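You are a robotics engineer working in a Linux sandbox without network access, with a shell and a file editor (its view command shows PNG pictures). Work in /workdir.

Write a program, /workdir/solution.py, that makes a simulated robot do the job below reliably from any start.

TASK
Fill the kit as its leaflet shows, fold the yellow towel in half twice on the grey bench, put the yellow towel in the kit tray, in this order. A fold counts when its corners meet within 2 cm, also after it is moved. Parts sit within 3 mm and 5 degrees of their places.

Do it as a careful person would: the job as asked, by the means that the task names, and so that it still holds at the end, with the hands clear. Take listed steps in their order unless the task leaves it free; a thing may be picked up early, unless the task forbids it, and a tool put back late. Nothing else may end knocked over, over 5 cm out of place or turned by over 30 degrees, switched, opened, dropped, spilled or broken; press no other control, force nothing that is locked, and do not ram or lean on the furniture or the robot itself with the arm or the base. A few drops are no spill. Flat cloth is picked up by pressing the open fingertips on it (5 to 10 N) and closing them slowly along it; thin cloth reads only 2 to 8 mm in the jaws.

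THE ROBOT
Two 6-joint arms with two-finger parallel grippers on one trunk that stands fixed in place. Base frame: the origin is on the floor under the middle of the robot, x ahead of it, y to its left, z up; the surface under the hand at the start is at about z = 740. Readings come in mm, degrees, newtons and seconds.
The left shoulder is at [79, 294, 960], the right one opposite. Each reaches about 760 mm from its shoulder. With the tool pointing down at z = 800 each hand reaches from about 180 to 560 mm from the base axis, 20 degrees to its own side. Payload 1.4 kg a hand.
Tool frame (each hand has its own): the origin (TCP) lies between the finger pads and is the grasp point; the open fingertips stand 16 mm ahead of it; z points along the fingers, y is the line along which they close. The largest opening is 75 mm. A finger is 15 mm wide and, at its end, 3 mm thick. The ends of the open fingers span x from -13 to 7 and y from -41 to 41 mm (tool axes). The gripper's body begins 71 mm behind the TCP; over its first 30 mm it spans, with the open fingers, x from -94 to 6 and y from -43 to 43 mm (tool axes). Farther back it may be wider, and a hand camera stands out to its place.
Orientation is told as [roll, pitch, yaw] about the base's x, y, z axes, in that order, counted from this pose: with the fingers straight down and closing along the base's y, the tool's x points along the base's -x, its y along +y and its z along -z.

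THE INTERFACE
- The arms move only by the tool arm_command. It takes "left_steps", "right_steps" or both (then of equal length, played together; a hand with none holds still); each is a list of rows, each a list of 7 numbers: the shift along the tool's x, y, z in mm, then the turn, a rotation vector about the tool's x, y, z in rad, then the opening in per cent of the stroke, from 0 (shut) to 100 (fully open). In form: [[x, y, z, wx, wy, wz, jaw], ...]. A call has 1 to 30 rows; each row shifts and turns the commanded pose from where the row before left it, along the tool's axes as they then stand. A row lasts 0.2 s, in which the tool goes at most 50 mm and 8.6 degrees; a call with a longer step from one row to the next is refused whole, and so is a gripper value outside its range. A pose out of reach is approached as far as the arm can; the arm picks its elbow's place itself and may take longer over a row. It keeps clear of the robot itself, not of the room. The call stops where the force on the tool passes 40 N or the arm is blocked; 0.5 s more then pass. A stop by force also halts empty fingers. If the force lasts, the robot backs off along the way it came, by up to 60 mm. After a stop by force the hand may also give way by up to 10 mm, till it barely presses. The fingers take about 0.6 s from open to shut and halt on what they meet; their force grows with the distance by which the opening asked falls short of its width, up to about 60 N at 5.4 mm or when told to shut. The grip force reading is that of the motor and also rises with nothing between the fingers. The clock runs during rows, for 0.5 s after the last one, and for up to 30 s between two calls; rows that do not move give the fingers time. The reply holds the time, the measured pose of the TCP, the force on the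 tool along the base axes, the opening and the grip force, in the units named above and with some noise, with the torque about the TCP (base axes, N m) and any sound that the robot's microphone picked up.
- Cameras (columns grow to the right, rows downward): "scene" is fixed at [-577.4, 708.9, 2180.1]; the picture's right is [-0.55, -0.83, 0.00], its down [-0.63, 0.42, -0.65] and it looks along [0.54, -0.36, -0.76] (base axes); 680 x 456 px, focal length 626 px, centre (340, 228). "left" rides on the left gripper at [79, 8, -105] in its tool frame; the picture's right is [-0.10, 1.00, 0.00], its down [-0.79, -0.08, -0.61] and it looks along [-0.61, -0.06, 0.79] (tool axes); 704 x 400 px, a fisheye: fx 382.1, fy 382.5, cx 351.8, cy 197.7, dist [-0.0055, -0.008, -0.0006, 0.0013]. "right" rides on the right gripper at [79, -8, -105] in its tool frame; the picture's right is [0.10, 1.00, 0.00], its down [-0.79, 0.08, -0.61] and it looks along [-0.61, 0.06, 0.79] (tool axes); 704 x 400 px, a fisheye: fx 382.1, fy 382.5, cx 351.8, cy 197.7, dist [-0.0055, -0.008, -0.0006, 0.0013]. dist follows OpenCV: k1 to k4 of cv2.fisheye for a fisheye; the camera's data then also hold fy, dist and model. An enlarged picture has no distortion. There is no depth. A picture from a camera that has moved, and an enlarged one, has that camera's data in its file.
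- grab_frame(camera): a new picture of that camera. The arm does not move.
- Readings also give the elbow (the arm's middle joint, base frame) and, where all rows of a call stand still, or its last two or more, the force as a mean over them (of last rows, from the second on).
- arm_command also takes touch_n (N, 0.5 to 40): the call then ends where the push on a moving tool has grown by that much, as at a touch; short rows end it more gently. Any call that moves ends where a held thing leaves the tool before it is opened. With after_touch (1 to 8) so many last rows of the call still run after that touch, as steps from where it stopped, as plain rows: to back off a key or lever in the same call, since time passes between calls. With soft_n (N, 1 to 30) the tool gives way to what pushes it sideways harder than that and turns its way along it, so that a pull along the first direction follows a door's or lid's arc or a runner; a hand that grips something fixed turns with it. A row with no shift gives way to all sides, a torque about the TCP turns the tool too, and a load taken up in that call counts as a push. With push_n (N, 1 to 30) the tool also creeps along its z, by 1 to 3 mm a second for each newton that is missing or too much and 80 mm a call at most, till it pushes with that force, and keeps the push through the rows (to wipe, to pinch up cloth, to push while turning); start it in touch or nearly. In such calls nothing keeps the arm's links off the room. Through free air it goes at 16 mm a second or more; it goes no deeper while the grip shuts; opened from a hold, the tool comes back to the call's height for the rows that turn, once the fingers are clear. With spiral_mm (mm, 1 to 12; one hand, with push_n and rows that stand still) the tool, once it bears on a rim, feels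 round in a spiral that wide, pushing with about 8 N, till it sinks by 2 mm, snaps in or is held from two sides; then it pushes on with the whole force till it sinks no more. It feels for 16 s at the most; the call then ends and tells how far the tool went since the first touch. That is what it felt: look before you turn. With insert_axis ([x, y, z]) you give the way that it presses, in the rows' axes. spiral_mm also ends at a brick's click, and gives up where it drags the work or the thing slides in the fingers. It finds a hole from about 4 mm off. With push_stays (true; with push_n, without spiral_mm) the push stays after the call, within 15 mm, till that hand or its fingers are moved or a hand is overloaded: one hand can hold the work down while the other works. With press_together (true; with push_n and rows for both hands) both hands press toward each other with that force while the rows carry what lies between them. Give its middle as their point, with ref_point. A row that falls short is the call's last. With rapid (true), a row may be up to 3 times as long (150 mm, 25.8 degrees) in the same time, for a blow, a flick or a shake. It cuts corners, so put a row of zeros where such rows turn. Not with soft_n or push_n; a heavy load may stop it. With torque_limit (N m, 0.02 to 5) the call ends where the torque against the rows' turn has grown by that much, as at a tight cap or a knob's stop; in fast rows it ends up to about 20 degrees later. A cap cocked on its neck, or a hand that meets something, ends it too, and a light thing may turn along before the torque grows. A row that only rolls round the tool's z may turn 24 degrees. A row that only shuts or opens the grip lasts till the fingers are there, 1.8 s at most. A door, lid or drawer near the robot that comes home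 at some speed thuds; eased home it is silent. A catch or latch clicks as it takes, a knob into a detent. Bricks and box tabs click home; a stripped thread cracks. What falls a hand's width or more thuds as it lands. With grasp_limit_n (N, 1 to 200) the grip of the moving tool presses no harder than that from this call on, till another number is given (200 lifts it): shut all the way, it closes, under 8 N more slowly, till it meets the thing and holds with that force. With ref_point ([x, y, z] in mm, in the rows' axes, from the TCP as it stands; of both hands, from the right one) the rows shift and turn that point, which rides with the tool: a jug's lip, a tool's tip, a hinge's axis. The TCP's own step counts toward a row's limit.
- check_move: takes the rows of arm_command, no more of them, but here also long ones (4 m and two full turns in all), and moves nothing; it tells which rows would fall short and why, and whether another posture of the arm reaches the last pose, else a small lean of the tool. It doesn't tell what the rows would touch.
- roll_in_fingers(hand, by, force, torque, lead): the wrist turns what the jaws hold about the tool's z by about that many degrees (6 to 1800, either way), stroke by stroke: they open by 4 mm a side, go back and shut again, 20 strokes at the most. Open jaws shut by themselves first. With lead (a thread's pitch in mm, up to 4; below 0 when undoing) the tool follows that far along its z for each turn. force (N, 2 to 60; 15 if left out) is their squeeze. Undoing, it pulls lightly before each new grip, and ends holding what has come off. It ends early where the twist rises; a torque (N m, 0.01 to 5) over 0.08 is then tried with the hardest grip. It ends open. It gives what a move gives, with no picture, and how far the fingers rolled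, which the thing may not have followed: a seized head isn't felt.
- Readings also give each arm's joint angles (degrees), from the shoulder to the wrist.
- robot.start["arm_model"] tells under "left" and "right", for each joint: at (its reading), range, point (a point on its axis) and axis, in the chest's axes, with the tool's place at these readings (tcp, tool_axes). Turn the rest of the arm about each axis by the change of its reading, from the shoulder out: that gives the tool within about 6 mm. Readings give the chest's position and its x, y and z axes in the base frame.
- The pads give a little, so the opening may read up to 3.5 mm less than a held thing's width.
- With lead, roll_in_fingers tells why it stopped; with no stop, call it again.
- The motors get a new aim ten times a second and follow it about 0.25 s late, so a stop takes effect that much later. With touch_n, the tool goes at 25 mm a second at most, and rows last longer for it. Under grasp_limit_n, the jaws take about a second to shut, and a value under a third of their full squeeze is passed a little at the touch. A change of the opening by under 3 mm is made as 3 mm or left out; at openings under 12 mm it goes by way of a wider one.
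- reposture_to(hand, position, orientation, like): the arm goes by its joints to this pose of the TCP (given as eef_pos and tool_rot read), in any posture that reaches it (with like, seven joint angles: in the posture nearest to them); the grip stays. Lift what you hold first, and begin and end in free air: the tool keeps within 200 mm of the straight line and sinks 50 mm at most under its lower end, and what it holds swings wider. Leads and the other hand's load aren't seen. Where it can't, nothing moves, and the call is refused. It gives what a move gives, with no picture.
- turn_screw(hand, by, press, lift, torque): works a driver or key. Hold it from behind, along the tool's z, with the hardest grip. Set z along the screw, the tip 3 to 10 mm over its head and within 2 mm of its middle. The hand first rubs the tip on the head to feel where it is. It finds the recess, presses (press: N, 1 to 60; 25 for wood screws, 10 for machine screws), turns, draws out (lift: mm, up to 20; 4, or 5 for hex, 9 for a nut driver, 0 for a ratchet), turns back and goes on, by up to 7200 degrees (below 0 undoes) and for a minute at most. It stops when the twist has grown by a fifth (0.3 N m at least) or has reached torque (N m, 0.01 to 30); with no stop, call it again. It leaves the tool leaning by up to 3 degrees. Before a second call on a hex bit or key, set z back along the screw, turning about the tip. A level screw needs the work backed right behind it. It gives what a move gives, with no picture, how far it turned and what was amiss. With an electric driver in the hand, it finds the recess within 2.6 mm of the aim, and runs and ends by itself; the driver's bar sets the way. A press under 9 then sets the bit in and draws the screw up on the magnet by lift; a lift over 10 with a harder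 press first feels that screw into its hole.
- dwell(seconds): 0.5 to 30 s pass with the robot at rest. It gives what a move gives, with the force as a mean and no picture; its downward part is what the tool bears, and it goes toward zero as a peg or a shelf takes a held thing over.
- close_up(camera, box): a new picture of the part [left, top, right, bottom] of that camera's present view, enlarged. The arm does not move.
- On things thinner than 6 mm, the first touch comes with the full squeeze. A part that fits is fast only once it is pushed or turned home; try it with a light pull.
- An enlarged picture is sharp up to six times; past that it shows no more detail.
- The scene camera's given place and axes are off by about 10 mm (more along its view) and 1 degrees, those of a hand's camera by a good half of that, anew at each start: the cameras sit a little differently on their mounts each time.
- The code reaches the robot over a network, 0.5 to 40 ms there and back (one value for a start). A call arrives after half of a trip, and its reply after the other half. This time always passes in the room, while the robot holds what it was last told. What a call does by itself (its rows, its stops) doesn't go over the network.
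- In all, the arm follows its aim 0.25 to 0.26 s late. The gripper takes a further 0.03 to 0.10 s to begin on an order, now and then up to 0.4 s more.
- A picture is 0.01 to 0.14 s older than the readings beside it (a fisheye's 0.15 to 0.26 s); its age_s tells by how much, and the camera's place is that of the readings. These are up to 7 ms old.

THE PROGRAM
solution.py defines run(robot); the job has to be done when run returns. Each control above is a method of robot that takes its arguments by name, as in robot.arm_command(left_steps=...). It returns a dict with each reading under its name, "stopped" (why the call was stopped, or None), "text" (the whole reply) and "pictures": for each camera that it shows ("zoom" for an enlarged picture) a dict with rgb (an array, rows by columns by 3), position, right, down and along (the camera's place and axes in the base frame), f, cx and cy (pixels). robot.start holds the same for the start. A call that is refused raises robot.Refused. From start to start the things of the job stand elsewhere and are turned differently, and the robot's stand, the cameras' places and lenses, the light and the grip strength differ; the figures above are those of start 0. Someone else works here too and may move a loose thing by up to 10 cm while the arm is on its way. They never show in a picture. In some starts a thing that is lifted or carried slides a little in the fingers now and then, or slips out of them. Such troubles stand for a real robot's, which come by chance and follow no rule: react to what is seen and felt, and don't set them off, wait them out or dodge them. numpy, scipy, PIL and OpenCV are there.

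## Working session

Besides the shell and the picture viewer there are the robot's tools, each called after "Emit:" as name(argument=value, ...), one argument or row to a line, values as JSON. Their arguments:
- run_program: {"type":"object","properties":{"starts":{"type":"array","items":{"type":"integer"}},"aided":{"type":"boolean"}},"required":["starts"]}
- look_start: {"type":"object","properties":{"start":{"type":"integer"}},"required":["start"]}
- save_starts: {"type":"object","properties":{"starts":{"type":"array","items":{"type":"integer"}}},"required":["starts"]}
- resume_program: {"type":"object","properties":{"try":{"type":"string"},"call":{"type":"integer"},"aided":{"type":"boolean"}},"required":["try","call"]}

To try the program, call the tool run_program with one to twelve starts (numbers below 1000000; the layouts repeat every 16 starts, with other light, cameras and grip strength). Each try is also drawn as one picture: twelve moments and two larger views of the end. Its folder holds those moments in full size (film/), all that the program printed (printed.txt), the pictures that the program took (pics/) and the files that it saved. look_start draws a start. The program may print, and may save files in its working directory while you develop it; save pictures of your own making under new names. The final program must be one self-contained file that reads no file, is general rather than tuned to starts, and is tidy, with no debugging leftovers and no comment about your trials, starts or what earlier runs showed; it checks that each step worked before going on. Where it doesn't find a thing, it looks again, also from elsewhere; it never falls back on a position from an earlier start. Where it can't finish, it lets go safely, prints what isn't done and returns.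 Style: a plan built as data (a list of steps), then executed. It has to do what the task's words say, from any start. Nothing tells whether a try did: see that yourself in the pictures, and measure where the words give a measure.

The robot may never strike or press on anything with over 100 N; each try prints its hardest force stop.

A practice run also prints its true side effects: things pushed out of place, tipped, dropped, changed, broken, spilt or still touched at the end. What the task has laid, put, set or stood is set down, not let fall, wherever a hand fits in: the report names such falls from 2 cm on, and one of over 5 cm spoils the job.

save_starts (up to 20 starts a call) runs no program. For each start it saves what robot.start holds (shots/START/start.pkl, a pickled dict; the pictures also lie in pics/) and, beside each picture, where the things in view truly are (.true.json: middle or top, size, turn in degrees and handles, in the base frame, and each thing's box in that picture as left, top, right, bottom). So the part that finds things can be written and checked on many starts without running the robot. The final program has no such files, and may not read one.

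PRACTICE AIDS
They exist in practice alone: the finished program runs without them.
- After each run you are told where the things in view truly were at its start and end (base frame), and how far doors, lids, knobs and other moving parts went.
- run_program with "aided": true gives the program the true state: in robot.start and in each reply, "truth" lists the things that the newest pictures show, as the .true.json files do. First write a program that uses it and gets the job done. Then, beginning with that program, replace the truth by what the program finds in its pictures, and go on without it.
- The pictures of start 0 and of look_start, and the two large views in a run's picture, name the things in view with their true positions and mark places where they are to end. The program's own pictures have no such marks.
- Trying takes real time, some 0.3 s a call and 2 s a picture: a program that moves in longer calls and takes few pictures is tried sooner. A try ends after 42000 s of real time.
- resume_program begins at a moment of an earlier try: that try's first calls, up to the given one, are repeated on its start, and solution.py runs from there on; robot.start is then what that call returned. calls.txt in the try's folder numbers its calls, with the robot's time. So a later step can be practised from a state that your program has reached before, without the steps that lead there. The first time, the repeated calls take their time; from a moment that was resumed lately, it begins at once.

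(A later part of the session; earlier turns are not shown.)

```bash
cd /workdir && cat src/h_cloth.py
```

```text
# ---------------------------------------------------------------- handling cloth

PINCH_FORCE, PINCH_SHUT = 10.0, 0.6
# Turns of a hand about the axes of a hanger, those that disturb the cloth least coming first.
NUDGE_COST = np.array([1, 0.3, 1.3])
NUDGES = np.array(sorted(itertools.product(range(-72, 73, 8), repeat=3), key=lambda angles: length(NUDGE_COST * angles)))
IMPOSSIBLE = 1000


def tip_pose(place, axes):
    """The hand's pose with the lowest edge of its fingertips at this place."""
    drop = np.minimum(axes[..., 2, 0] * 7, axes[..., 2, 0] * -13)
    return pose(place - FINGERTIP * axes[..., 2] - drop[..., None] * UP, axes)


def hand_room(work, arm, tools, opening=20.0):
    """How freely the hand can take each pose; negative where it cannot."""
    room = np.minimum(arm.slack(tools) - 2, arm.body_room(tools) - 8)
    shape = hand_points(arm, opening)
    points, margin = apply_each(tools[room > 0], shape), np.where(shape[:, 2] > -20, -10, 8)
    rooms = [points[..., 2] - margin, work.leaflet_room(points) - 10, work.tray_room(points) - margin / 2,
             parts_room(work, points, None) - 4]
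    room[room > 0] = np.minimum(room[room > 0], np.min(rooms, (0, 2), initial=10))
    return room


def cheapest(choices):
    """Given each hand's poses with their costs: the best set in which the arms keep apart, and its cost."""
    picks = {arm: np.argsort(costs)[:90] for arm, (_, costs) in choices.items()}
    tools, costs = ([choices[arm][column][pick] for arm, pick in picks.items()] for column in (0, 1))
    total = costs[0]
    if len(choices) == 2:
        total = np.add.outer(*costs) + crowding(arms_apart(*zip(choices, tools)) / 3 - 4)
    best = np.unravel_index(np.argmin(total), total.shape)
    return {arm: poses[k] for arm, poses, k in zip(choices, tools, best)}, total[best]


def crowding(room):
    """The cost of having so little room."""
    return 5 * np.maximum(5 - room, 0) + IMPOSSIBLE * (room <= 0)


def eased(work, tools, bar=np.eye(4)):
    """The poses nearest to these that the hands can take with their fingertips in the same places."""
    for count, enough in ((1, 15), (300, IMPOSSIBLE), (len(NUDGES), np.inf)):
        turns = bar[:3, :3] @ turn(np.radians(NUDGES[:count])) @ bar[:3, :3].T
        choices = {}
        for arm, tool in tools.items():
            poses = pose(apply(tool, FINGERTIP * UP), turns @ tool[:3, :3]) @ pose(-FINGERTIP * UP)
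            choices[arm] = poses, length(NUDGES[:count] * NUDGE_COST) + crowding(hand_room(work, arm, poses))
        best, cost = cheapest(choices)
        if cost < enough:
            break
    return best


def pinches(work, arm, place, axes, yaws, tilt=0.0):
    """Poses with their costs for a pinch along one of the headings `axes`, the middle one for choice.

    The hand faces roughly one of the `yaws`; `tilt` lowers the finger at the back.
    """
    axis, yaw, lean = (values.ravel() for values in np.meshgrid(axes, yaws, np.arange(-30, 55, 3)))
    tilts = turn(np.radians(tilt) * raised(toward(axis - 90)))
    tools = tip_pose(place, tilts @ hand_axes(axis + 90 * np.sign(wrapped(yaw - axis)), lean))
    room = np.minimum(hand_room(work, arm, tools, 55), arm.slack(shifted(tools, 40 * UP)))
    return tools, abs(lean) + 1.7 * abs(axis - np.mean(axes)) + 12 * abs(arm.angles_for(tools)[:, 5]) + crowding(room)


def plan_pinch(work, places, axes, yaws, play=0, hands=None):
    """The best hands and poses for pinches at one or two places on the bench, or None."""
    places, slews = raised(places), np.arange(-play, play + 1, 10)
    places[:, 2] = TRAY_FLOOR * (work.tray_room(places + UP) < 0)
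    teams = [arms for arms in itertools.permutations(hands or work.arms, len(places))
             if (places[0] - places[-1]) @ (arms[0].shoulder - arms[-1].shoulder) >= 0]
    plans = [cheapest({arm: pinches(work, arm, place, axis + slews, yaw)
                       for arm, place, axis, yaw in zip(arms, places, axes, yaws)}) for arms in teams]
    tools, cost = min(plans, key=lambda plan: plan[1])
    return tools if cost < IMPOSSIBLE else None


def has_cloth(arm):
    return arm.width > arm.jaw + 0.5


def hover(work, tools, opening):
    """Bring the open hands over these poses, each from its own side."""
    for arm in work.arms:
        if arm not in tools:
            work.park(arm)
    above = eased(work, {arm: work.outward(arm, shifted(tools[arm], 85 * UP), 120 * (len(tools) - 1)) for arm in tools})
    for arm in sorted(above, key=work.is_parked):
        arm.jaw = opening
        work.reach(arm, above[arm], 120)
    work.move({arm: [shifted(tool, 55 * UP)] for arm, tool in tools.items()}, step=20, rest=1)


def pinch(work, tools, anchor=None):
    """Press the hovering fingertips on the cloth and gather it."""
    opening = max(arm.jaw for arm in tools)
    work.move({arm: [shifted(tool, 12 * UP)] for arm, tool in tools.items()}, step=20, rest=1)
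    work.move({arm: [shifted(tool, UP)] for arm, tool in tools.items()}, step=6)
    work.bear_down(tools, PINCH_FORCE)
    if anchor is not None and len(tools) == 1:
        ways = {arm: unit(raised(arm.tool[:3, 1]) * (arm.tool[:3, 1] @ (anchor - arm.tool[:3, 3]))) for arm in tools}
        work.move({arm: [arm.preloaded(arm.tool, PINCH_FORCE * (0.3 * way - UP))] for arm, way in ways.items()}, step=6)
    work_jaws(work, tools, [*np.arange(PINCH_SHUT, opening - 3, 4)[::-1], PINCH_SHUT], anchor)
    say(work, 'shut')
    if not all(map(has_cloth, tools)):
        raise Failure("the fingers did not catch the cloth")


def work_jaws(work, arms, openings, anchor=None):
    """Take the jaws through these openings; the finger nearer to the point `anchor` stays in its place."""
    paths = {}
    for arm in arms:
        way = arm.aim[:3, 1] * [1, 1, abs(arm.aim[2, 1]) > 0.4]
        way *= 0 if anchor is None else np.sign(way @ (anchor - arm.aim[:3, 3]))
        paths[arm] = [shifted(arm.aim, (arm.jaw - opening) / 2 * way) for opening in openings]
    work.follow(paths, openings, grasp_limit_n=200)


def unpinch(work, middle):
    """Stroke out what each hand has gathered with its outer finger, while the other hand holds the cloth down."""
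    for arm in work.arms:
        other, tip = work.other(arm), pose(apply(arm.tool, FINGERTIP * UP))
        dip = turn(np.radians(3) * raised(left_of(unit(tip[:2, 3] - middle[:2]))))
        work.move({arm: [arm.preloaded(tip @ pose([0, 0, 0], dip) @ inverse(tip) @ arm.tool, -4 * UP)],
                   other: [other.preloaded(other.tool, -PINCH_FORCE * UP)]}, step=6, rest=1)
        work_jaws(work, [arm], np.arange(6, 55, 4), middle)


def rise(work, arms):
    """Take the hands up from the cloth, and apart."""
    work.move({arm: [arm.tool] for arm in arms}, step=12)
    work.move({arm: [shifted(arm.tool, 60 * UP)] for arm in arms}, step=12, rest=1)
    above = eased(work, {arm: work.outward(arm, shifted(arm.tool, 50 * UP), 60 * (len(arms) - 1)) for arm in arms})
    work.move({arm: [tool] for arm, tool in above.items()})


def fingertip(work, arm, point):
    """The pose in which the shut hand, leaning in from its own side, touches the cloth at this point."""
    tool = tip_pose(raised(point, 4), hand_axes(work.facing, 8, 36 if arm is work.right else -36))
    return eased(work, {arm: tool})[arm]


def hold_down(work, arm, point):
    """Pin the cloth to the bench."""
    tool, arm.jaw = fingertip(work, arm, point), 0
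    work.reach(arm, work.outward(arm, shifted(tool, 70 * UP), 60), 90)
    work.move({arm: [shifted(tool, 30 * UP)]}, rest=1)
    work.move({arm: [tool]}, step=10, rest=1)
    work.bear_down([arm], 9)


def stroke(work, arm, start, end):
    """Draw the shut fingers lightly over the cloth."""
    first, last, arm.jaw = fingertip(work, arm, start), fingertip(work, arm, end), 0
    work.move({arm: [shifted(first, 40 * UP), shifted(first, 12 * UP), first]}, step=25, rest=1)
    work.move({arm: [arm.preloaded(first, -2 * UP), arm.preloaded(last, -2 * UP), shifted(last, 40 * UP)]}, step=9)


def take_crease(work):
    """Raise the folded towel's crease with the left hand, so that the right can take all layers by their faces."""
    (left, right), (frame, size, _) = work.arms, work.towel.rectangle()
    crease, axis, inward = frame @ pose([0, -size[1] / 2, 0], yawed(90)), heading(frame[:3, 1]), frame[:3, 1]
    tools, cost = cheapest({left: pinches(work, left, apply(crease, [42, 50, 45]), axis, (axis - 90, axis + 90), 2),
                            right: pinches(work, right, apply(crease, [42, -2, 33]), axis, axis - 90, 50)})
    log('crease', cost, [(a.hand, round(heading(-t[:3, 0])), round(-t[2, 0] * 57)) for a, t in tools.items()])
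    if cost >= IMPOSSIBLE:
        raise Failure("the folded towel cannot be reached")
    bite = {left: shifted(tools[left], -22 * inward - 45 * UP)}
    hover(work, bite, 64)
    pinch(work, bite, frame[:3, 3])
    work.move({left: [tools[left]]}, step=8)
    right.jaw = 56
    work.reach(right, shifted(tools[right], 50 * UP - 70 * inward), 80)
    work.move({right: [shifted(tools[right], 3 * UP - 45 * inward)]}, step=10, rest=1)
    work.move({right: [shifted(tools[right], 2 * UP)]}, step=8, rest=1)
    work.set_jaws({right: 2.5})
    say(work, 'taken')
    work.set_jaws({left: 30})
    work.move({left: [shifted(left.tool, 60 * UP), work.outward(left, shifted(left.tool, 90 * UP), 100)]}, step=15)
    work.park(left)
    say(work, 'alone')
    if right.width < 3.6:
        raise Failure("the fingers did not catch all layers")
    return Hanger(work, [right], axis)


class Hanger:
    """The hands that hold the cloth, moved as one rigid bar.

    The bar's frame lies midway between the fingertips, with y along the bar; the cloth trails along x.
    """

    def __init__(self, work, arms, trailing):
        tips = [apply(arm.tool, FINGERTIP * UP) for arm in arms]
        if len(tips) == 2:
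            trailing += wrapped(heading(tips[0] - tips[1]) + 90 - trailing, 180)
        self.work = work
        self.frame = pose(raised(np.mean(tips, 0)), yawed(trailing))
        self.hands = {arm: inverse(at_height(self.frame, tip[2])) @ arm.tool for arm, tip in zip(arms, tips)}
        self.sides = {arm: np.sign(round(apply(hand, FINGERTIP * UP)[1])) for arm, hand in self.hands.items()}

    @property
    def place(self):
        return self.frame[:2, 3]

    @property
    def loaded(self):
        return all(map(has_cloth, self.hands))

    def go(self, frames, step=25.0, rest=0):
        """Carry the bar through these frames."""
        spans = [(*ends, int(max(np.divide(gap(*ends), (170, 35)))) + 1) for ends in zip([self.frame, *frames], frames)]
        frames = [blend(first, second, (k + 1) / count) for first, second, count in spans for k in range(count)]
        stations = [eased(self.work, {arm: frame @ hand for arm, hand in self.hands.items()}, frame) for frame in frames]
        self.work.move({arm: [tools[arm] for tools in stations] for arm in self.hands}, step, rest)
        self.frame = frames[-1]
        if max(gap(arm.tool, tool)[0] for arm, tool in stations[-1].items()) > 35:
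            raise Failure("the hands did not get where they were sent")

    def widen(self, distance):
        self.hands = {arm: shifted(hand, [0, self.sides[arm] * distance / 2, 0]) for arm, hand in self.hands.items()}

    def tighten(self):
        """Draw the hands apart till the cloth holds them back; returns how far apart they are then."""
        for _ in range(10):
            self.widen(24)
            self.go([self.frame], 6, 1)
            asked, span = (length(np.subtract(*(apply(tool, FINGERTIP * UP) for tool in tools)))
                           for tools in (self.hands.values(), [arm.tool for arm in self.hands]))
            if asked - span > 11 or not self.loaded:
                break
        log('taut', asked, span)
        self.widen(span - asked - 3)
        return span

    def lay(self, end, hang, spare=0.0):
        """Trail the cloth, which hangs that far down, onto the bench and let go at the frame `end`; a length `spare` piles up there."""
        stations = [(1.07 * hang + 25, hang + 25, 0), (1.07 * hang, 0.97 * hang, 0), (0.8 * hang, 0.8 * hang, 0),
                    (0.47 * hang, 0.47 * hang + 5, 10), (spare + 20, spare + 28, 30), (spare, 12, 35)]
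        frames = [end @ twist([x - spare, 0, z, 0, -tilt, 0]) for x, z, tilt in stations]
        self.go(frames[:1], rest=3)
        self.go(frames[1:], rest=1)
        self.work.set_jaws({arm: 22 for arm in self.hands})
        self.go([end @ twist([-22, 0, 55, 0, -30, 0])], 15)
        self.widen(90)
        self.go([end @ twist([-10, 0, 110, 0, -10, 0])])
        self.work.expect_towel(end, [-35, -180], [hang - spare + 45, 180])


def pat(work, corner, sweep=False):
    """Press a corner of the cloth flat; with `sweep`, first brush it outward in case it has turned over."""
    way = toward(corner.inward)
    tools = plan_pinch(work, [corner.apex + 18 * way], [corner.inward], [corner.inward + np.array([-90, 90])], 80)
    if tools:
        stations = [(48, 40), (48, 7), (26, 9), (8, 14), (-2, 8), (-4, 3)] if sweep else [(0, 25), (0, 4)]
        hover(work, tools, 0)
        work.move({arm: [shifted(tool, raised(x * way, z)) for x, z in stations] for arm, tool in tools.items()}, 7, 1)
        work.bear_down(tools, 4)
        work.move({arm: [shifted(tool, 60 * UP)] for arm, tool in tools.items()}, step=12)
```

```bash
cd /workdir && cat src/i_fold.py src/j_plan.py; cat go.sh mk.sh lg.sh; ls dev
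```

```text
# ---------------------------------------------------------------- folding the towel

def ahead(work, x, y, yaw=0.0):
    """The frame on the bench that faces as the robot does, so far ahead and to the left of the point between its shoulders."""
    return pose(raised((work.left.shoulder + work.right.shoulder) / 2), yawed(work.facing)) @ pose([x, y, 0], yawed(yaw))


def slide_tray(work, goal):
    """Take the tray by its side wall and slide it to this pose."""
    arm, wall = work.right, np.array([-15, TRAY_WALL / 2 - TRAY_HALF[1], 11])
    work.park(work.left)
    for _ in range(4):
        refind_tray(work, arm)
        distance, angle = gap(work.tray, goal)
        if distance < 12 and angle < 5:
            return
        leans = np.arange(-20, 45, 4)
        grips = tip_pose(wall, hand_axes(0, leans))
        room = np.min([hand_room(work, arm, tray @ grips, 30) for tray in (work.tray, goal)], 0)
        grip = grips[np.argmax(np.minimum(room, 1) - 0.01 * abs(leans))]
        arm.jaw = 30
        work.swing(arm, shifted(work.tray @ grip, 35 * UP))
        work.move({arm: [work.tray @ grip]}, step=10)
        work.set_jaws({arm: 0}, grasp_limit_n=40)
        if arm.width > TRAY_WALL / 3:
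            work.move({arm: [goal @ grip]}, step=12, rest=1)
            work.settle({arm: goal @ grip}, 4)
            work.bear_down([arm], 0)
            work.tray = levelled(arm.tool @ inverse(grip))
        work.set_jaws({arm: 30})
        work.move({arm: [shifted(arm.tool, 50 * UP)]}, step=15)
    raise Failure("the tray would not slide")


def make_room(work):
    """Slide the tray to the right, out of the way of the towel."""
    y = np.clip(ahead(work, 380, -400)[1, 3], BENCH[0, 1] + TRAY_HALF[1] + 25, 0)
    slide_tray(work, pose([0, y, 0]))


def trail_out(work):
    """Lift the towel by the corner that stands out most, or failing that anywhere, and trail it out across the bench."""
    shape = work.towel
    middle = shape.points.mean(0)
    corners = sorted(shape.corners(), key=lambda corner: corner.doubt - length(corner.tip - middle) / 20 + work.random.uniform())
    spots = [corner.hem(side) for corner in corners for side in (1, -1)]
    spots += [(0.7 * point + 0.3 * middle, 90) for point in shape.points[::30]]
    plans = (plan_pinch(work, [place], [axis], [(axis - 90, axis + 90)], 10, [work.left]) for place, axis in spots)
    tools = next(filter(None, plans), None)
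    if tools is None:
        raise Failure("the towel cannot be reached")
    log('trail', [(a.hand, t[:2, 3]) for a, t in tools.items()])
    hover(work, tools, 50)
    pinch(work, tools)
    hanger = Hanger(work, tools, work.facing + 90)
    hanger.go([at_height(hanger.frame, 180)])
    hanger.lay(ahead(work, 390, -110, 90), 1.3 * TOWEL_SIDE)


def hang_out(work, tools):
    """Lift the towel by two spots of its rim, stretch it and lay it down toward the robot."""
    hover(work, tools, 50)
    pinch(work, tools)
    hanger = Hanger(work, tools, work.facing)
    hanger.go([at_height(hanger.frame, 120), at_height(ahead(work, 420, 50), TOWEL_SIDE + 30)])
    if hanger.loaded:
        hanger.tighten()
    hanger.lay(ahead(work, 295, 50), TOWEL_SIDE - 25, 80)


def edge_grips(work):
    """Pinches at the two corners of the outline that most likely span one of the towel's edges, or None."""
    shape, pairs = work.towel, []
    if shape.share < 0.35 and length(np.ptp(shape.points, axis=0)) < 400:
        return None
    for first, second in itertools.permutations(shape.corners(), 2):
        span, along = length(second.tip - first.tip), unit(second.tip - first.tip)
        bulge = -((shape.points - first.tip) @ left_of(along)).min()
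        doubt = (min(first.doubt, 3) + min(second.doubt, 3) + max((span - TOWEL_SIDE) / 15, (TOWEL_SIDE - span) / 35) + bulge / 30
                 - (1.5 if shape.share > 0.45 else 0.3) * along @ toward(work.facing + 90) + work.random.uniform(0, 0.4))
        if span > 0.62 * TOWEL_SIDE and doubt < 8:
            pairs.append((doubt, *zip(first.hem(1), second.hem(-1))))
    for doubt, places, axes in sorted(pairs, key=lambda pair: pair[0]):
        tools = plan_pinch(work, places, axes, np.add.outer(axes, [-90, 90]), 20)
        log('pair', round(doubt, 1), np.ravel(places).round(), np.round(axes), tools is not None)
        if tools:
            return tools
    return None


def hem_grips(work):
    """A whole far hem of the towel, its length and the pinches near its corners, or None."""
    for hem, span in work.towel.whole_hems():
        yaw, places = heading(-hem[:3, 0]), apply(hem, [[13, side * (span / 2 - 37), 0] for side in (-1, 1)])
        tools = abs(wrapped(yaw - work.facing)) < 35 and plan_pinch(work, places, [yaw + 90] * 2, [yaw] * 2)
        if tools:
            return hem, span, tools
    return None


def spread_towel(work):
    """Lift the towel and lay it out again till a whole hem lies ready; where that brings no gain, start afresh from a corner."""
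    for count in range(8):
        see_towel(work)
        if work.towel.share > 0.42 and hem_grips(work):
            return
        tools = edge_grips(work) if count != 4 else None
        if tools:
            hang_out(work, tools)
        else:
            trail_out(work)
        mark(work)
    raise Failure("the towel does not lie open yet")


def fold_once(work):
    """Hang the towel up by its far hem, trail its other hem onto the bench and bring the held one down on that."""
    guess, span, tools = hem_grips(work)
    width, depth = TOWEL_SIDES if span < TOWEL_SIDE - 5 else TOWEL_SIDES[::-1]
    hover(work, tools, 50)
    work.tag = 'hem'
    hem = lying_end(work, guess, span, map(work.look, work.arms))
    pinch(work, {arm: hem @ inverse(guess) @ tool for arm, tool in tools.items()}, hem[:3, 3])
    log(round(span), tips(work, hem), [round(-57 * a.tool[2, 0]) for a in work.arms])
    hanger, end = Hanger(work, work.arms, heading(hem[:3, 0])), ahead(work, 450, 40, 180)
    grip = inverse(hem) @ hanger.frame
    hang, bar = depth - grip[0, 3], end @ grip @ pose([-grip[0, 3], 0, 0])
    hanger.widen(max(width - span - 2, 0))
    hanger.go([hanger.frame @ twist([x, 0, z, 0, tilt, 0]) for x, z, tilt in ((8, 35, 25), (40, 115, 50), (60, 255, 55))])
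    hanger.go([bar @ twist([-95, 0, hang + 25, 0, 60, 0])], rest=5)
    say(work, 'hung')
    stations = ((-87, hang + 11, 60), (25, hang - 24, 60), (75, hang - 52, 60), (135, hang - 132, 60), (110, 100, 40),
                (90, 55, 20), (75, 20, 0))
    hanger.go([bar @ twist([x, 0, z, 0, tilt, 0]) for x, z, tilt in stations], 20, 2)
    if not hanger.loaded:
        raise Failure("the towel slipped from the fingers")
    end = lying_end(work, end, width, map(work.look, work.arms))
    log(rel(end))
    hanger.widen(2)
    hanger.go([shifted(end @ grip, z * UP) for z in (16, 11)], 8, 1)
    work.settle({arm: arm.aim for arm in work.arms})
    work.move({arm: [shifted(arm.aim, -7 * UP)] for arm in work.arms}, step=3)
    log(tips(work, end), rel(end))
    work.expect_towel(end, [-30, -width / 2 - 30], [200, width / 2 + 30])
    work.towel_size = np.array([depth / 2, width])
    unpinch(work, end[:3, 3])
    rise(work, work.arms)


def fold_again(work):
    """Turn the doubled towel's right end over onto its left end with the left hand, and stroke it flat."""
    (left, right), (frame, (width, depth), _) = work.arms, work.towel.rectangle()
    end, guess = (frame @ pose([0, side * depth / 2, 0], yawed(-90 * side)) for side in (1, -1))
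    yaw, line, half = heading(frame[:3, 0]), 15, depth / 2
    tools, cost = cheapest({left: pinches(work, left, apply(guess, [16, -line, 0]), yaw + 90, yaw, 3)})
    if cost >= IMPOSSIBLE:
        raise Failure("the towel's right end cannot be reached")
    hover(work, tools, 60)
    work.tag = ''
    hem = lying_end(work, guess, width, [work.look(left)])
    pinch(work, {left: shifted(tools[left], apply(hem - guess, [0, -line, 0]))}, frame[:3, 3])
    log(tips(work, hem)[0], rel(hem))
    work.expect_towel(end, [-30, -width / 2 - 30], [200, width / 2 + 30])
    work.towel_size = np.array([width, half])
    x, y, _ = apply(inverse(hem) @ left.tool, FINGERTIP * UP)
    arc = []
    for angle in range(160, -1, -20):
        along, up = toward(angle) * [half - x, half - x - 27]
        arc.append(end @ pose([half - along, 6 - y, 10 + up], hand_axes(90, 8 + angle / 15, angle / 4 - 45)))
    work.move({left: [eased(work, {left: tip @ pose(-FINGERTIP * UP)})[left] for tip in arc]}, 15, 2)
    log(tips(work, end)[0], rel(end))
    if not has_cloth(left):
        raise Failure("the towel slipped from the fingers")
    pin = apply(end, [half - 34, line, 0])
    hold_down(work, right, pin)
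    work_jaws(work, [left], [12, 18, 18], end[:3, 3] - 500 * UP)
    work.move({left: [shifted(left.tool, x * end[:3, 0] + z * UP) for x, z in ((-45, 18), (-50, 50))]}, step=10)
    log(rel(end))
    for goal in apply(end, [[-25, line, 0], [-20, 20 - width / 2, 0], [-20, width / 2 - 14, 0]]):
        stroke(work, left, pin + 45 * unit(goal - pin), goal)
        log(rel(end))
    rise(work, work.arms)


def check_fold(work, layers):
    """See that the towel's outline is the rectangle that the last fold should have left."""
    see_towel(work, 1.0 + layers)
    _, size, stray = work.towel.rectangle()
    excess = size - work.towel_size
    closeups(work)
    if excess.min() < -14 or excess.max() > 14 or stray > 12:
        raise Failure("the towel's corners do not meet")


def stow_towel(work):
    """Take the folded towel by its crease, turn it toward the tray and draw it over the wall into the bay."""
    size, hanger = work.towel.rectangle()[1], take_crease(work)
    middle = pose([size[1] / 2 - 24, 0, 0])
    end = work.tray @ pose(BAY_MIDDLE, yawed(90)) @ inverse(middle)
    turning = at_height(hanger.frame, 36) @ middle, end @ pose([260, 0, 32]) @ middle @ pose([0, 0, 0], yawed(0))
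    hanger.go([blend(*turning, share) @ inverse(middle) for share in np.linspace(0, 1, 6)], 10)
    say(work, 'turned')
    hanger.go([end @ pose([x, 0, z]) for x, z in ((215, 90), (140, 90), (65, 60), (0, 26))], 12, 1)
    work_jaws(work, hanger.hands, [14, 20, 20], hanger.frame[:3, 3] - 100 * UP)
    hanger.go([end @ pose([-42, 0, 42]), end @ pose([-70, 0, 80])], 8)
    say(work, 'out')
    work.expect_towel(work.tray, [-70, -130], [170, 130])


def pat_towel(work):
    """Press the four stacked corners flat."""
    see_towel(work, TRAY_FLOOR + 5, convex=True)
    pat(work, work.towel.quadrangle()[2])


def check_tray(work):
    """See that the towel lies inside the tray's bay, still folded."""
    see_towel(work, TRAY_FLOOR + 5, convex=True)
    _, size, stray = work.towel.rectangle()
    closeups(work)
    if abs(apply(inverse(work.tray), raised(work.towel.points)) - BAY_MIDDLE).max() > TRAY_HALF[1]:
        raise Failure("the towel is not inside the bay")
    if abs(size - work.towel_size).max() > 18 or stray > 18:
        raise Failure("the towel has come unfolded")


def fetch_tray(work):
    """Slide the tray back to where it was found."""
    if gap(work.tray, np.eye(4))[0] > 12:
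        slide_tray(work, np.eye(4))


# ---------------------------------------------------------------- the plan

def let_go(work):
    """Lower whatever the hands hold, release it and rise clear."""
    for arm in work.arms:
        arm.forget_command()
    laden = [arm for arm in work.arms if arm.jaw < 5 and has_cloth(arm)]
    if laden:
        lowered = {arm: [at_height(arm.tool, min(arm.tool[2, 3], GRIP_HEIGHT - PAD_AHEAD))] for arm in laden}
        work.move(lowered, step=10, touch_n=12)
        work.set_jaws({arm: arm.width + JAW_SPARE for arm in laden})
    low = [arm for arm in work.arms if arm.tool[2, 3] < 80]
    if low:
        work.move({arm: [drawn_back(arm.tool), at_height(work.outward(arm, drawn_back(arm.tool), 60 * (len(low) - 1)), 110)]
                   for arm in low}, step=12)


def clear_hands(work):
    for arm in work.arms:
        work.park(arm)


@dataclass(frozen=True)
class Step:
    """One step of the plan. When it fails, the work is taken up again `back` steps before it."""

    task: str
    action: Callable
    arguments: tuple = ()
    back: int = 0
    tries: int = 2


JOB = [
    Step("find the kit tray", find_tray),
    Step("calibrate the left arm", calibrate_arm, ("left",)),
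    Step("calibrate the right arm", calibrate_arm, ("right",)),
    Step("find the leaflet", find_leaflet),
    Step("read the leaflet", read_leaflet, back=1),
    Step("find the kit's parts", find_parts),
    Step("put the ink jars in their pockets", fill_pockets, ("jar",), back=1, tries=3),
    Step("put the stamps in their pockets", fill_pockets, ("stamp",), back=2, tries=3),
    Step("check the kit", check_kit, back=3, tries=3),
    Step("slide the tray aside", make_room),
    Step("spread the towel", spread_towel, tries=8),
    Step("fold the towel once", fold_once, back=1, tries=5),
    Step("check the first fold", check_fold, (2,), back=2, tries=6),
    Step("fold the towel again", fold_again, back=1, tries=5),
    Step("check the second fold", check_fold, (4,), back=4, tries=6),
    Step("put the towel in the tray", stow_towel, back=1, tries=6),
    Step("pat the towel's corners flat", pat_towel),
    Step("check the towel in the tray", check_tray, back=7, tries=4),
]
TIDYING = [
    Step("slide the tray back", fetch_tray),
    Step("take the hands clear", clear_hands),
]


def execute(work, plan):
    """Work through the plan; returns the steps that are left undone."""
    position, failures = 0, Counter()
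    while position < len(plan):
        step = plan[position]
        try:
            step.action(work, *step.arguments)
            position += 1
        except (Failure, work.robot.Refused) as trouble:
            print(f"Trouble in the step '{step.task}': {trouble}.")
            let_go(work)
            failures[step] += 1
            if failures[step] == step.tries:
                break
            position -= step.back
    return plan[position:]


def run(robot):
    work = Workplace(robot)
    undone = execute(work, JOB) + execute(work, TIDYING)
    print("Not done: " + "; ".join(step.task for step in undone) if undone else "The job is done.")
#!/bin/bash
cd /workdir; printf '@guarded\ndef run(robot):steps(robot,%s)\n' "$1" > dev/m4.py; ./mk.sh dev/m4.py
#!/bin/bash
cd /workdir; cat src/[a-y]_*.py dev/dbg.py "$@" > solution.py; python3 -m py_compile solution.py; cat src/[a-y]_*.py > dev/sol.py; cat >> dev/sol.py <<'F'

import pickle
np.set_printoptions(precision=1,suppress=True,linewidth=200)
VIEWS=[{}]
def log(*a):print(*a)
def views(run):
    L=pickle.load(open(f'/workdir/runs/{run}/views.pkl','rb'))
    for l in L:
        v=View.__new__(View);v.__dict__.update(l['view']);
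        if v.rgb.ndim<3:v.rgb=cv2.imdecode(v.rgb,-1);v.clear=cv2.imdecode(v.clear,-1)
        v.clear=v.clear.astype(np.float32);l['view']=v
    return L
def TT(truth):
    t=truth['kit tray'];return inverse(pose([*t['centre'][:2],740],yawed(t['yaw']+90)))
def _mk(c,d):o=c.__new__(c);o.__dict__.update(d);return o
def _work(d):
    w=_mk(Workplace,d);w.left,w.right=w.arms=[_mk(Arm,{**a,'lens':_mk(View,a['lens'])}) for a in d['arms']];w.orders=[_mk(Part,o) for o in d['orders']]
    w.parts={w.orders[i]:_mk(Part,p) for i,p in d['parts'].items()};w.filled={w.orders[i] for i in d['filled']};w.towel=d['towel'] and _mk(Shape,d['towel']);return w
def cp(run,n):return _work(pickle.load(open(f'/workdir/runs/{run}/cp{n}.pkl','rb'))['w'])
def say(*a):pass
F
#!/bin/bash
cd /workdir; for r in $(ls runs | tail -${1:-1}); do [ ${1:-1} -gt 1 ] && echo "== $r"; grep -v -E " hold |seated|plan seats| take |refind|'jar'| down 1 |CP next [1-9] ${2:+|$2}" runs/$r/out.txt | sed 's/\.\([] ,]\)/\1/g; s/ ,/,/g' | cut -c1-${3:-190}; done
cal
cal.pkl
chk.pkl
cp
dbg.py
det.pkl
e1.py
e2.py
e3.py
e4.py
e5.py
e6.py
e7.py
e8.py
e9.py
ed.py
ex.py
f1.py
f2.py
fake.py
fe.py
fe2.py
fe3.py
fe4.py
h1.py
h2.py
k1.py
k2.py
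k3.py
lib0.py
m1.py
m10.py
m11.py
m2.py
m3.py
m4.py
m5.py
m6.py
m7.py
m8.py
m9.py
m_left_0.png
m_left_12.png
m_left_4.png
m_left_8.png
m_right_0.png
m_right_12.png
m_right_4.png
m_right_8.png
m_scene_0.png
m_scene_12.png
m_scene_4.png
m_scene_8.png
mask_0_left.png
mask_0_right.png
mask_14_left.png
mask_14_right.png
mask_5_left.png
mask_5_right.png
mask_9_left.png
mask_9_right.png
mo.py
mont.py
n1.py
n2.py
n3.py
o.txt
p1.py
pair.pkl
par.txt
pf.py
pf2.py
pf3.py
pf4.py
pv.py
r1.py
sol.py
state12.pkl
t1.py
t10.py
t11.py
t12.py
t13.py
t14.py
t15.py
t16.py
t17.py
t2.py
t3.py
t4.py
t5.py
t6.py
t7.py
t8.py
t9.py
v.png
v1.png
vf.py
vis0.py
vn.py
vs.py
vsc.py
vv.sh
vw.py
vz.py
```

```bash
cd /workdir && cat dev/dbg.py; cat src/c_cell.py | sed -n 1,140p
```

```text
import pickle, time
np.set_printoptions(precision=1,suppress=True,linewidth=200)
_T0=time.time()
def log(*a):
    import re
    t=' '.join(map(str,a));t=re.sub(r'np\.\w+|array|, dtype=\w+|[()]','',t);t=re.sub(r'(\.\d\d)\d+',r'\1',t);t=re.sub(r' +',' ',t).replace('[ ','[').replace(' ]',']')
    with open('out.txt','a') as f:print(f'{getattr(Rig,"n",0)}:',t,file=f)
_call=Rig.call;Rig.n=0;SETTLE=[];Rig.truth={};VIEWS=[]
def _dcall(self,control,**k):
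    r=_call(self,control,**k);Rig.n+=1;self.last=r
    for t in r.get('truth') or []:
        if 'centre' in t:Rig.truth[t['name']]=t
    if r.get('stopped') and 'touch' not in str(r['stopped']):log('STOP',r['stopped'])
    if 'out of reach' in r.get('text',''):log('REACH',[l[:11]+l[56:190] for l in r['text'].split('\n') if 'out of reach' in l],*([[np.degrees(a.angles_for(a.aim)).round() for a in self.arms],arms_apart(*[(a,a.aim[None]) for a in self.arms])] if 'other arm' in r['text'] else []))
    return r
Rig.call=_dcall
_look=Rig.look
def _dlook(self,arm,at=None):
    v=_look(self,arm,at);d=dict(v.__dict__);d['clear']=(v.clear>0);VIEWS.append(dict(view=d,n=Rig.n,hand=arm.hand,tool=arm.tool,width=arm.width,truth=dict(Rig.truth),T0=getattr(Rig,'T0',None),tag=getattr(self,'tag','')));return v
Rig.look=_dlook
def save_state(w,f='state.pkl'):
    pickle.dump(dict(arms=[(a.rough_stand,a.errors) for a in w.arms],truth=Rig.truth,extra={k:v for k,v in w.__dict__.items() if k in('tray','leaflet','bench')}),open(f,'wb'))
def save_views():
    for v in VIEWS:
        d=v['view'];d['rgb']=cv2.imencode('.jpg',d['rgb'],[cv2.IMWRITE_JPEG_QUALITY,97,cv2.IMWRITE_JPEG_SAMPLING_FACTOR,cv2.IMWRITE_JPEG_SAMPLING_FACTOR_444])[1];d['clear']=cv2.imencode('.png',np.uint8(d['clear']))[1]
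    pickle.dump(VIEWS,open('views.pkl','wb'))
def load_state(w,S):
    for a,(r,e) in zip(w.arms,S['arms']):a.rough_stand=r;a.set_errors(e);a.calibrated=True
    w.__dict__.update(S['extra']);Rig.truth.update(S['truth'])
def TT():
    t=Rig.truth['kit tray'];return inverse(pose([*t['centre'][:2],740],yawed(t['yaw']+90)))
import traceback
def guarded(f):
    def run(robot):
        try:f(robot)
        except Failure as e:log('FAILURE',e)
        except Exception:open('out.txt','a').write(traceback.format_exc()[-900:])
        finally:save_views();log('real time',round(time.time()-_T0))
    return run

import os,hashlib
def startup(robot):
    w=Workplace(robot);key=hashlib.md5(robot.start['pictures']['scene']['rgb'][::40,::40].tobytes()[:0]+repr((robot.start['pictures']['scene']['position'],robot.start['left_eef_pos'])).encode()).hexdigest()[:8];f=f'/workdir/dev/cal/{key}.pkl'
    if os.path.exists(f):
        load_state(w,pickle.load(open(f,'rb')));w.set_jaws({a:0 for a in w.arms});w.park(w.left)
    else:
        find_tray(w)
        for h in HANDS:calibrate_arm(w,h)
        save_state(w,f)
    return w
def C():return apply(Rig.T0,Rig.truth['yellow towel']['own_corners']).round().astype(int) if 'yellow towel' in Rig.truth else np.zeros(0)
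def CC():
    c=C()
    if not len(c):return ''
    if np.ptp(c[:,:2],axis=0).max()<60:
        c=c[np.argsort(c[:,2],kind='stable')];return f'{c[0].tolist()} {(c[1:]-c[0]).tolist()} SPREAD {length(c[:,None]-c).max():.0f}'.replace(', ',',')
    return str(c.tolist()).replace(', ',',')
SNAP={}
def snap(w,a,r=50):
    w.tag='end';w.look(a,apply(a.tool,np.array(list(itertools.product((-r*.8,r*.8),(-r,r),(16,))))+[15,0,0]))
def peek(w,p=None,r=200):
    S=View(pickle.load(open(SCENE,'rb'))['pictures']['scene'])
    p=np.mean([apply(a.tool,[0,0,16]) for a in w.arms if not w.is_parked(a)],0) if p is None else p
    c=S.project(apply(inverse(w.right.stand),p));h=r*626/1800
    pic=w.call('close_up',camera='scene',box=[int(c[0]-1.4*h),int(c[1]-h),int(c[0]+1.4*h),int(c[1]+h)])['pictures']['zoom']
    v=View(pic);d=dict(v.__dict__);d['clear']=v.clear>0;VIEWS.append(dict(view=d,n=Rig.n,hand='scene',truth=dict(Rig.truth),T0=Rig.T0,tag='snap'))
SCENE='/workdir/shots/0/start.pkl'
def full(w,*arms):
    for a in arms:w.tag='snap';w.look(a)
def say(w,t,extra=None):
    log(t,*[(a.width,round(apply(a.tool,[0,0,16])[2])) for a in w.arms],CC() if extra is None else [e.round() for e in extra.values()])
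    if extra is None and Rig.k in SNAP:snap(w,getattr(w,SNAP[Rig.k]))
def show(w):
    s=w.towel;f,size,stray=s.rectangle()
    log('shape',round(s.share,2),f[:2,3].round(),round(heading(f[:3,0])),size.round(),round(stray),[round(c.bluntness) for c in s.quadrangle()] if stray<30 else '',CC())
def mark(w):checkpoint(w,Rig.k,'mark')
def _key(r):return '/workdir/dev/cp/%.1f_%.0f_%.0f.pkl'%(r['clock'],*[np.round(sum(r[h+'_eef_pos'])/5) for h in HANDS])
def checkpoint(w,k,name):
    r=w.call('dwell',seconds=.5);rb=w.robot;w.robot=None
    import io,sys
    S=dict(w=_plain(w),n=Rig.n,k=k,truth=Rig.truth,T0=getattr(Rig,'T0',None),pos=r['left_eef_pos']+r['right_eef_pos']);pickle.dump(S,open(_key(r),'wb'));pickle.dump(S,open(f'cp{Rig.n}.pkl','wb'));w.robot=rb;log('CP next',k,name,'t',r['clock'],round(time.time()-_T0))
def _plain(w):
    d=dict(w.__dict__);d.pop('last',0);d.pop('left');d.pop('right');d['arms']=[{**a.__dict__,'lens':{**a.lens.__dict__,'rgb':None,'clear':np.uint8(a.lens.clear)}} for a in w.arms]
    d['orders']=[o.__dict__ for o in w.orders];d['parts']={w.orders.index(o):p.__dict__ for o,p in w.parts.items()};d['filled']=[w.orders.index(o) for o in w.filled];d['towel']=w.towel and w.towel.__dict__;return d
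def _mk(c,d):o=c.__new__(c);o.__dict__.update(d);return o
def _work(d):
    w=_mk(Workplace,d);w.left,w.right=w.arms=[_mk(Arm,{**a,'lens':_mk(View,a['lens'])}) for a in d['arms']];w.orders=[_mk(Part,o) for o in d['orders']]
    w.parts={w.orders[i]:_mk(Part,p) for i,p in d['parts'].items()};w.filled={w.orders[i] for i in d['filled']};w.towel=d['towel'] and _mk(Shape,d['towel']);return w
def restore(robot):
    import glob
    r=robot.start
    if r['clock']==0:
        Rig.truth.update({t['name']:t for t in r.get('truth') or [] if 'centre' in t})
        w=startup(robot)
        if Rig.truth:Rig.T0=TT()
        return w,0
    L=[pickle.load(open(f,'rb')) for f in glob.glob('/workdir/dev/cp/*.pkl') if abs(float(f.split('/')[-1].split('_')[0])-r['clock'])<.35]
    S=min(L,key=lambda S:length(np.subtract(S['pos'],r['left_eef_pos']+r['right_eef_pos'])));w=_work(S['w']);w.robot=robot;Rig.n=S['n'];Rig.truth.update(S['truth']);Rig.T0=S['T0'];return w,S['k']
def steps(robot,first=None,last=99,fails=99,snaps={}):
    SNAP.update(snaps)
    w,k=restore(robot);k=max(k,3) if first is None else first;L=JOB+TIDYING;F=Counter()
    w.__dict__.setdefault('towel_area',raised(grid([-170,170],[150,550],30)).reshape(-1,3));w.__dict__.setdefault('towel_size',np.array([320,335]))
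    while k<min(len(L),last):
        s=L[k];Rig.k=k
        try:s.action(w,*s.arguments);k+=1
        except (Failure,robot.Refused) as e:
            log('FAIL',s.task,e);let_go(w);F[s]+=1;k-=s.back
            if F[s]==s.tries or sum(F.values())>=fails:last=0
        checkpoint(w,k,s.action.__name__)
    return w

def rel(f):return str(apply(inverse(f),apply(Rig.T0,Rig.truth['yellow towel']['own_corners'])).round().astype(int).tolist()).replace(', ',',') if 'yellow towel' in Rig.truth else ''
def tips(w,f):return [apply(inverse(f)@a.tool,16*UP).round() for a in w.arms]
def closeups(w):
    f,size,_=w.towel.rectangle();w.tag='close';a=min(w.arms,key=w.is_parked)
    w.look(a,apply(f,raised((size/2+25)*[[1,1],[1,-1],[-1,1],[-1,-1]])));VIEWS[-1].update(outline=w.towel.points,k=Rig.k)


# ---------------------------------------------------------------- the workplace

BENCH = np.array([[-200.0, -440.0], [420.0, 800.0]])
LEAFLET_LEAN, LEAFLET_HEIGHT = 30.0, 275.0


class Workplace(Rig):
    """The robot together with what it knows of the bench."""

    def __init__(self, robot):
        super().__init__(robot)
        self.tray = np.eye(4)
        self.leaflet = None
        self.orders = []
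        self.parts = {}
        self.filled = set()
        self.towel = None
        self.towel_size = None
        self.towel_area = raised(grid([-170, 170], [150, 550], 30)).reshape(-1, 3)
        self.random = np.random.default_rng(0)

    @property
    def taken(self):
        return [order.place for order in self.filled]

    @property
    def facing(self):
        return heading(self.right.stand[:3, 0])

    def expect_towel(self, frame, low, high):
        self.towel_area = apply(frame, raised(grid(low, high, 30))).reshape(-1, 3)

    def leaflet_room(self, points):
        """Distance of points from the leaflet; till it is found, from all the space behind the tray."""
        if self.leaflet is None:
            return TRAY_HALF[0] + 0.25 * points[..., 2] - points[..., 0]
        foot, half_width = self.leaflet
        x, y, z = np.moveaxis(apply(inverse(foot), points), -1, 0)
        lean = np.radians(LEAFLET_LEAN)
        return outside(z * np.sin(lean) - x * np.cos(lean), abs(y) - half_width, z - LEAFLET_HEIGHT)

    def tray_room(self, points):
        x, y, z = np.moveaxis(apply(inverse(self.tray), points), -1, 0)
        beyond = outside(abs(x) - TRAY_HALF[0], abs(y) - TRAY_HALF[1])
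        walls = np.minimum(abs(beyond + TRAY_WALL / 2), abs(x - FOAM_END - TRAY_WALL / 2)) - TRAY_WALL / 2
        return np.min([outside(beyond, z - TRAY_FLOOR), outside(beyond, x - FOAM_END, z - FOAM_TOP),
                       outside(np.maximum(beyond, walls), z - TRAY_RIM)], 0)

    def drawn_in(self, arm, bearing, z=200.0):
        return pose(raised(arm.shoulder[:2] + 300 * toward(bearing), z), hand_axes(bearing))

    def route(self, arm, goal, floor):
        """A way to the pose through free air above `floor`, with the hand drawn in if need be."""
        first, last = (at_height(tool, max(tool[2, 3], floor)) for tool in (arm.tool, goal))
        bearings = [arm.bearing(tool[:3, 3]) for tool in (first, last)]
        near, far = (self.drawn_in(arm, bearing, floor + 20) for bearing in bearings)
        high = [self.drawn_in(arm, bearing) for bearing in bearings]
        routes, other = [], self.other(arm)
        for detour in ([], [near], [far], high[:1], high[1:], high):
            path = arm.joint_path([first, *detour, last])
            path[:, 2, 3] = np.maximum(path[:, 2, 3], floor)
            room = np.min([self.leaflet_room(apply_each(path, arm.outline(arm.width))).min(1) - 45,
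                           arm.body_room(path) - 5, arms_apart((arm, path), (other, other.tool[None]))[:, 0] - 25], 0)
            routes.append((np.maximum(-room, 0).max() + 4 * len(routes), [first, *path, goal]))
        return min(routes, key=lambda route: route[0])[1]

    def swing(self, arm, goal, floor=110.0):
        """Go to a pose through free air; returns whether the hand got there."""
        for extra in (0, 0, 50):
            self.move({arm: self.route(arm, goal, floor + extra)}, rest=2)
            if gap(arm.tool, goal)[0] < 14:
                return True
            log('RESYNC', gap(arm.tool, goal))
            arm.forget_command()
        return False

    def reach(self, arm, goal, floor=110.0):
        if not self.swing(arm, goal, floor):
            raise Failure(f"the {arm.hand} hand did not get where it was sent")

    def outward(self, arm, tool, distance):
        """The pose shifted to the arm's own side."""
        return shifted(tool, distance * unit(arm.shoulder - self.other(arm).shoulder))

    def parking(self, arm):
        return self.drawn_in(arm, self.facing + (65 if arm is self.left else -65), 220)

    def is_parked(self, arm):
        return gap(arm.tool, self.parking(arm))[0] < 40

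    def park(self, arm):
        """Fold the arm away to its own side."""
        if not self.is_parked(arm):
            self.reach(arm, self.parking(arm))

    def lookouts(self, arm, count=30000):
        """A random choice of tool poses in free air from which the camera can look round."""
        bearing = np.radians(self.random.uniform(-110, 110, count))
        reach, z = self.random.uniform(170, 620, count), self.random.uniform(110, 400, count)
        places = np.c_[arm.pivot[:2] + reach[:, None] * toward(np.degrees(bearing)), BENCH_HEIGHT + z]
        wrists = self.random.uniform([-65, -45, -110], [20, 45, 110], (count, 3))
        axes = turn(bearing[:, None] * UP) @ Rotation.from_euler("YXZ", wrists, degrees=True).as_matrix()
        tools = arm.stand @ pose(places, axes @ FINGERS_DOWN)
        tools = tools[arm.slack(tools) > 5]
        points = apply_each(tools, arm.outline(arm.width))
        free = (points[..., 2] > 90) & (self.leaflet_room(points) > 45)
        return tools[free.all(1) & (arm.body_room(tools) > 35)]

    @staticmethod
    def in_sight(arm, tools, points, border=12):
        """For each tool pose, which of the points its camera would have in plain view."""
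        lens = arm.lens
        lens.frame, lens.clear = arm.mount, np.ones_like(lens.clear)
        for hull in gripper_hulls(arm.width):
            lens.hide(hull, border + 8)
        pixels = lens.pixels(apply_each(inverse(tools @ arm.mount), points))
        inside = ((pixels > border) & (pixels < lens.size - border)).all(-1)
        columns, rows = np.moveaxis(np.clip(pixels, 0, lens.size - 1).astype(int), -1, 0)
        return inside & (lens.clear[rows, columns] > 0)

    def face(self, arm, points, border=20, within=400, normal=UP, steepness=0.7):
        """Take the camera to where it sees most of the points well; returns which it sees."""
        tools = self.lookouts(arm)
        sight = (tools @ arm.mount)[:, None, :3, 3] - points
        squareness = unit(sight) @ normal
        seen = self.in_sight(arm, tools, points, border) & (length(sight) < within) & (squareness > steepness)
        effort = length(arm.angles_for(tools) - arm.angles_for(arm.tool))
        best = np.argmax((seen * (1 + squareness)).mean(1) - 0.02 * effort)
        if seen[best].any():
            self.swing(arm, tools[best])
        return seen[best]

    def survey(self, arm, points, most, **wishes):
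        """Pictures that between them show the points."""
        for _ in range(most):
            seen = self.face(arm, points, **wishes)
            if seen.any():
                yield self.look(arm)
```

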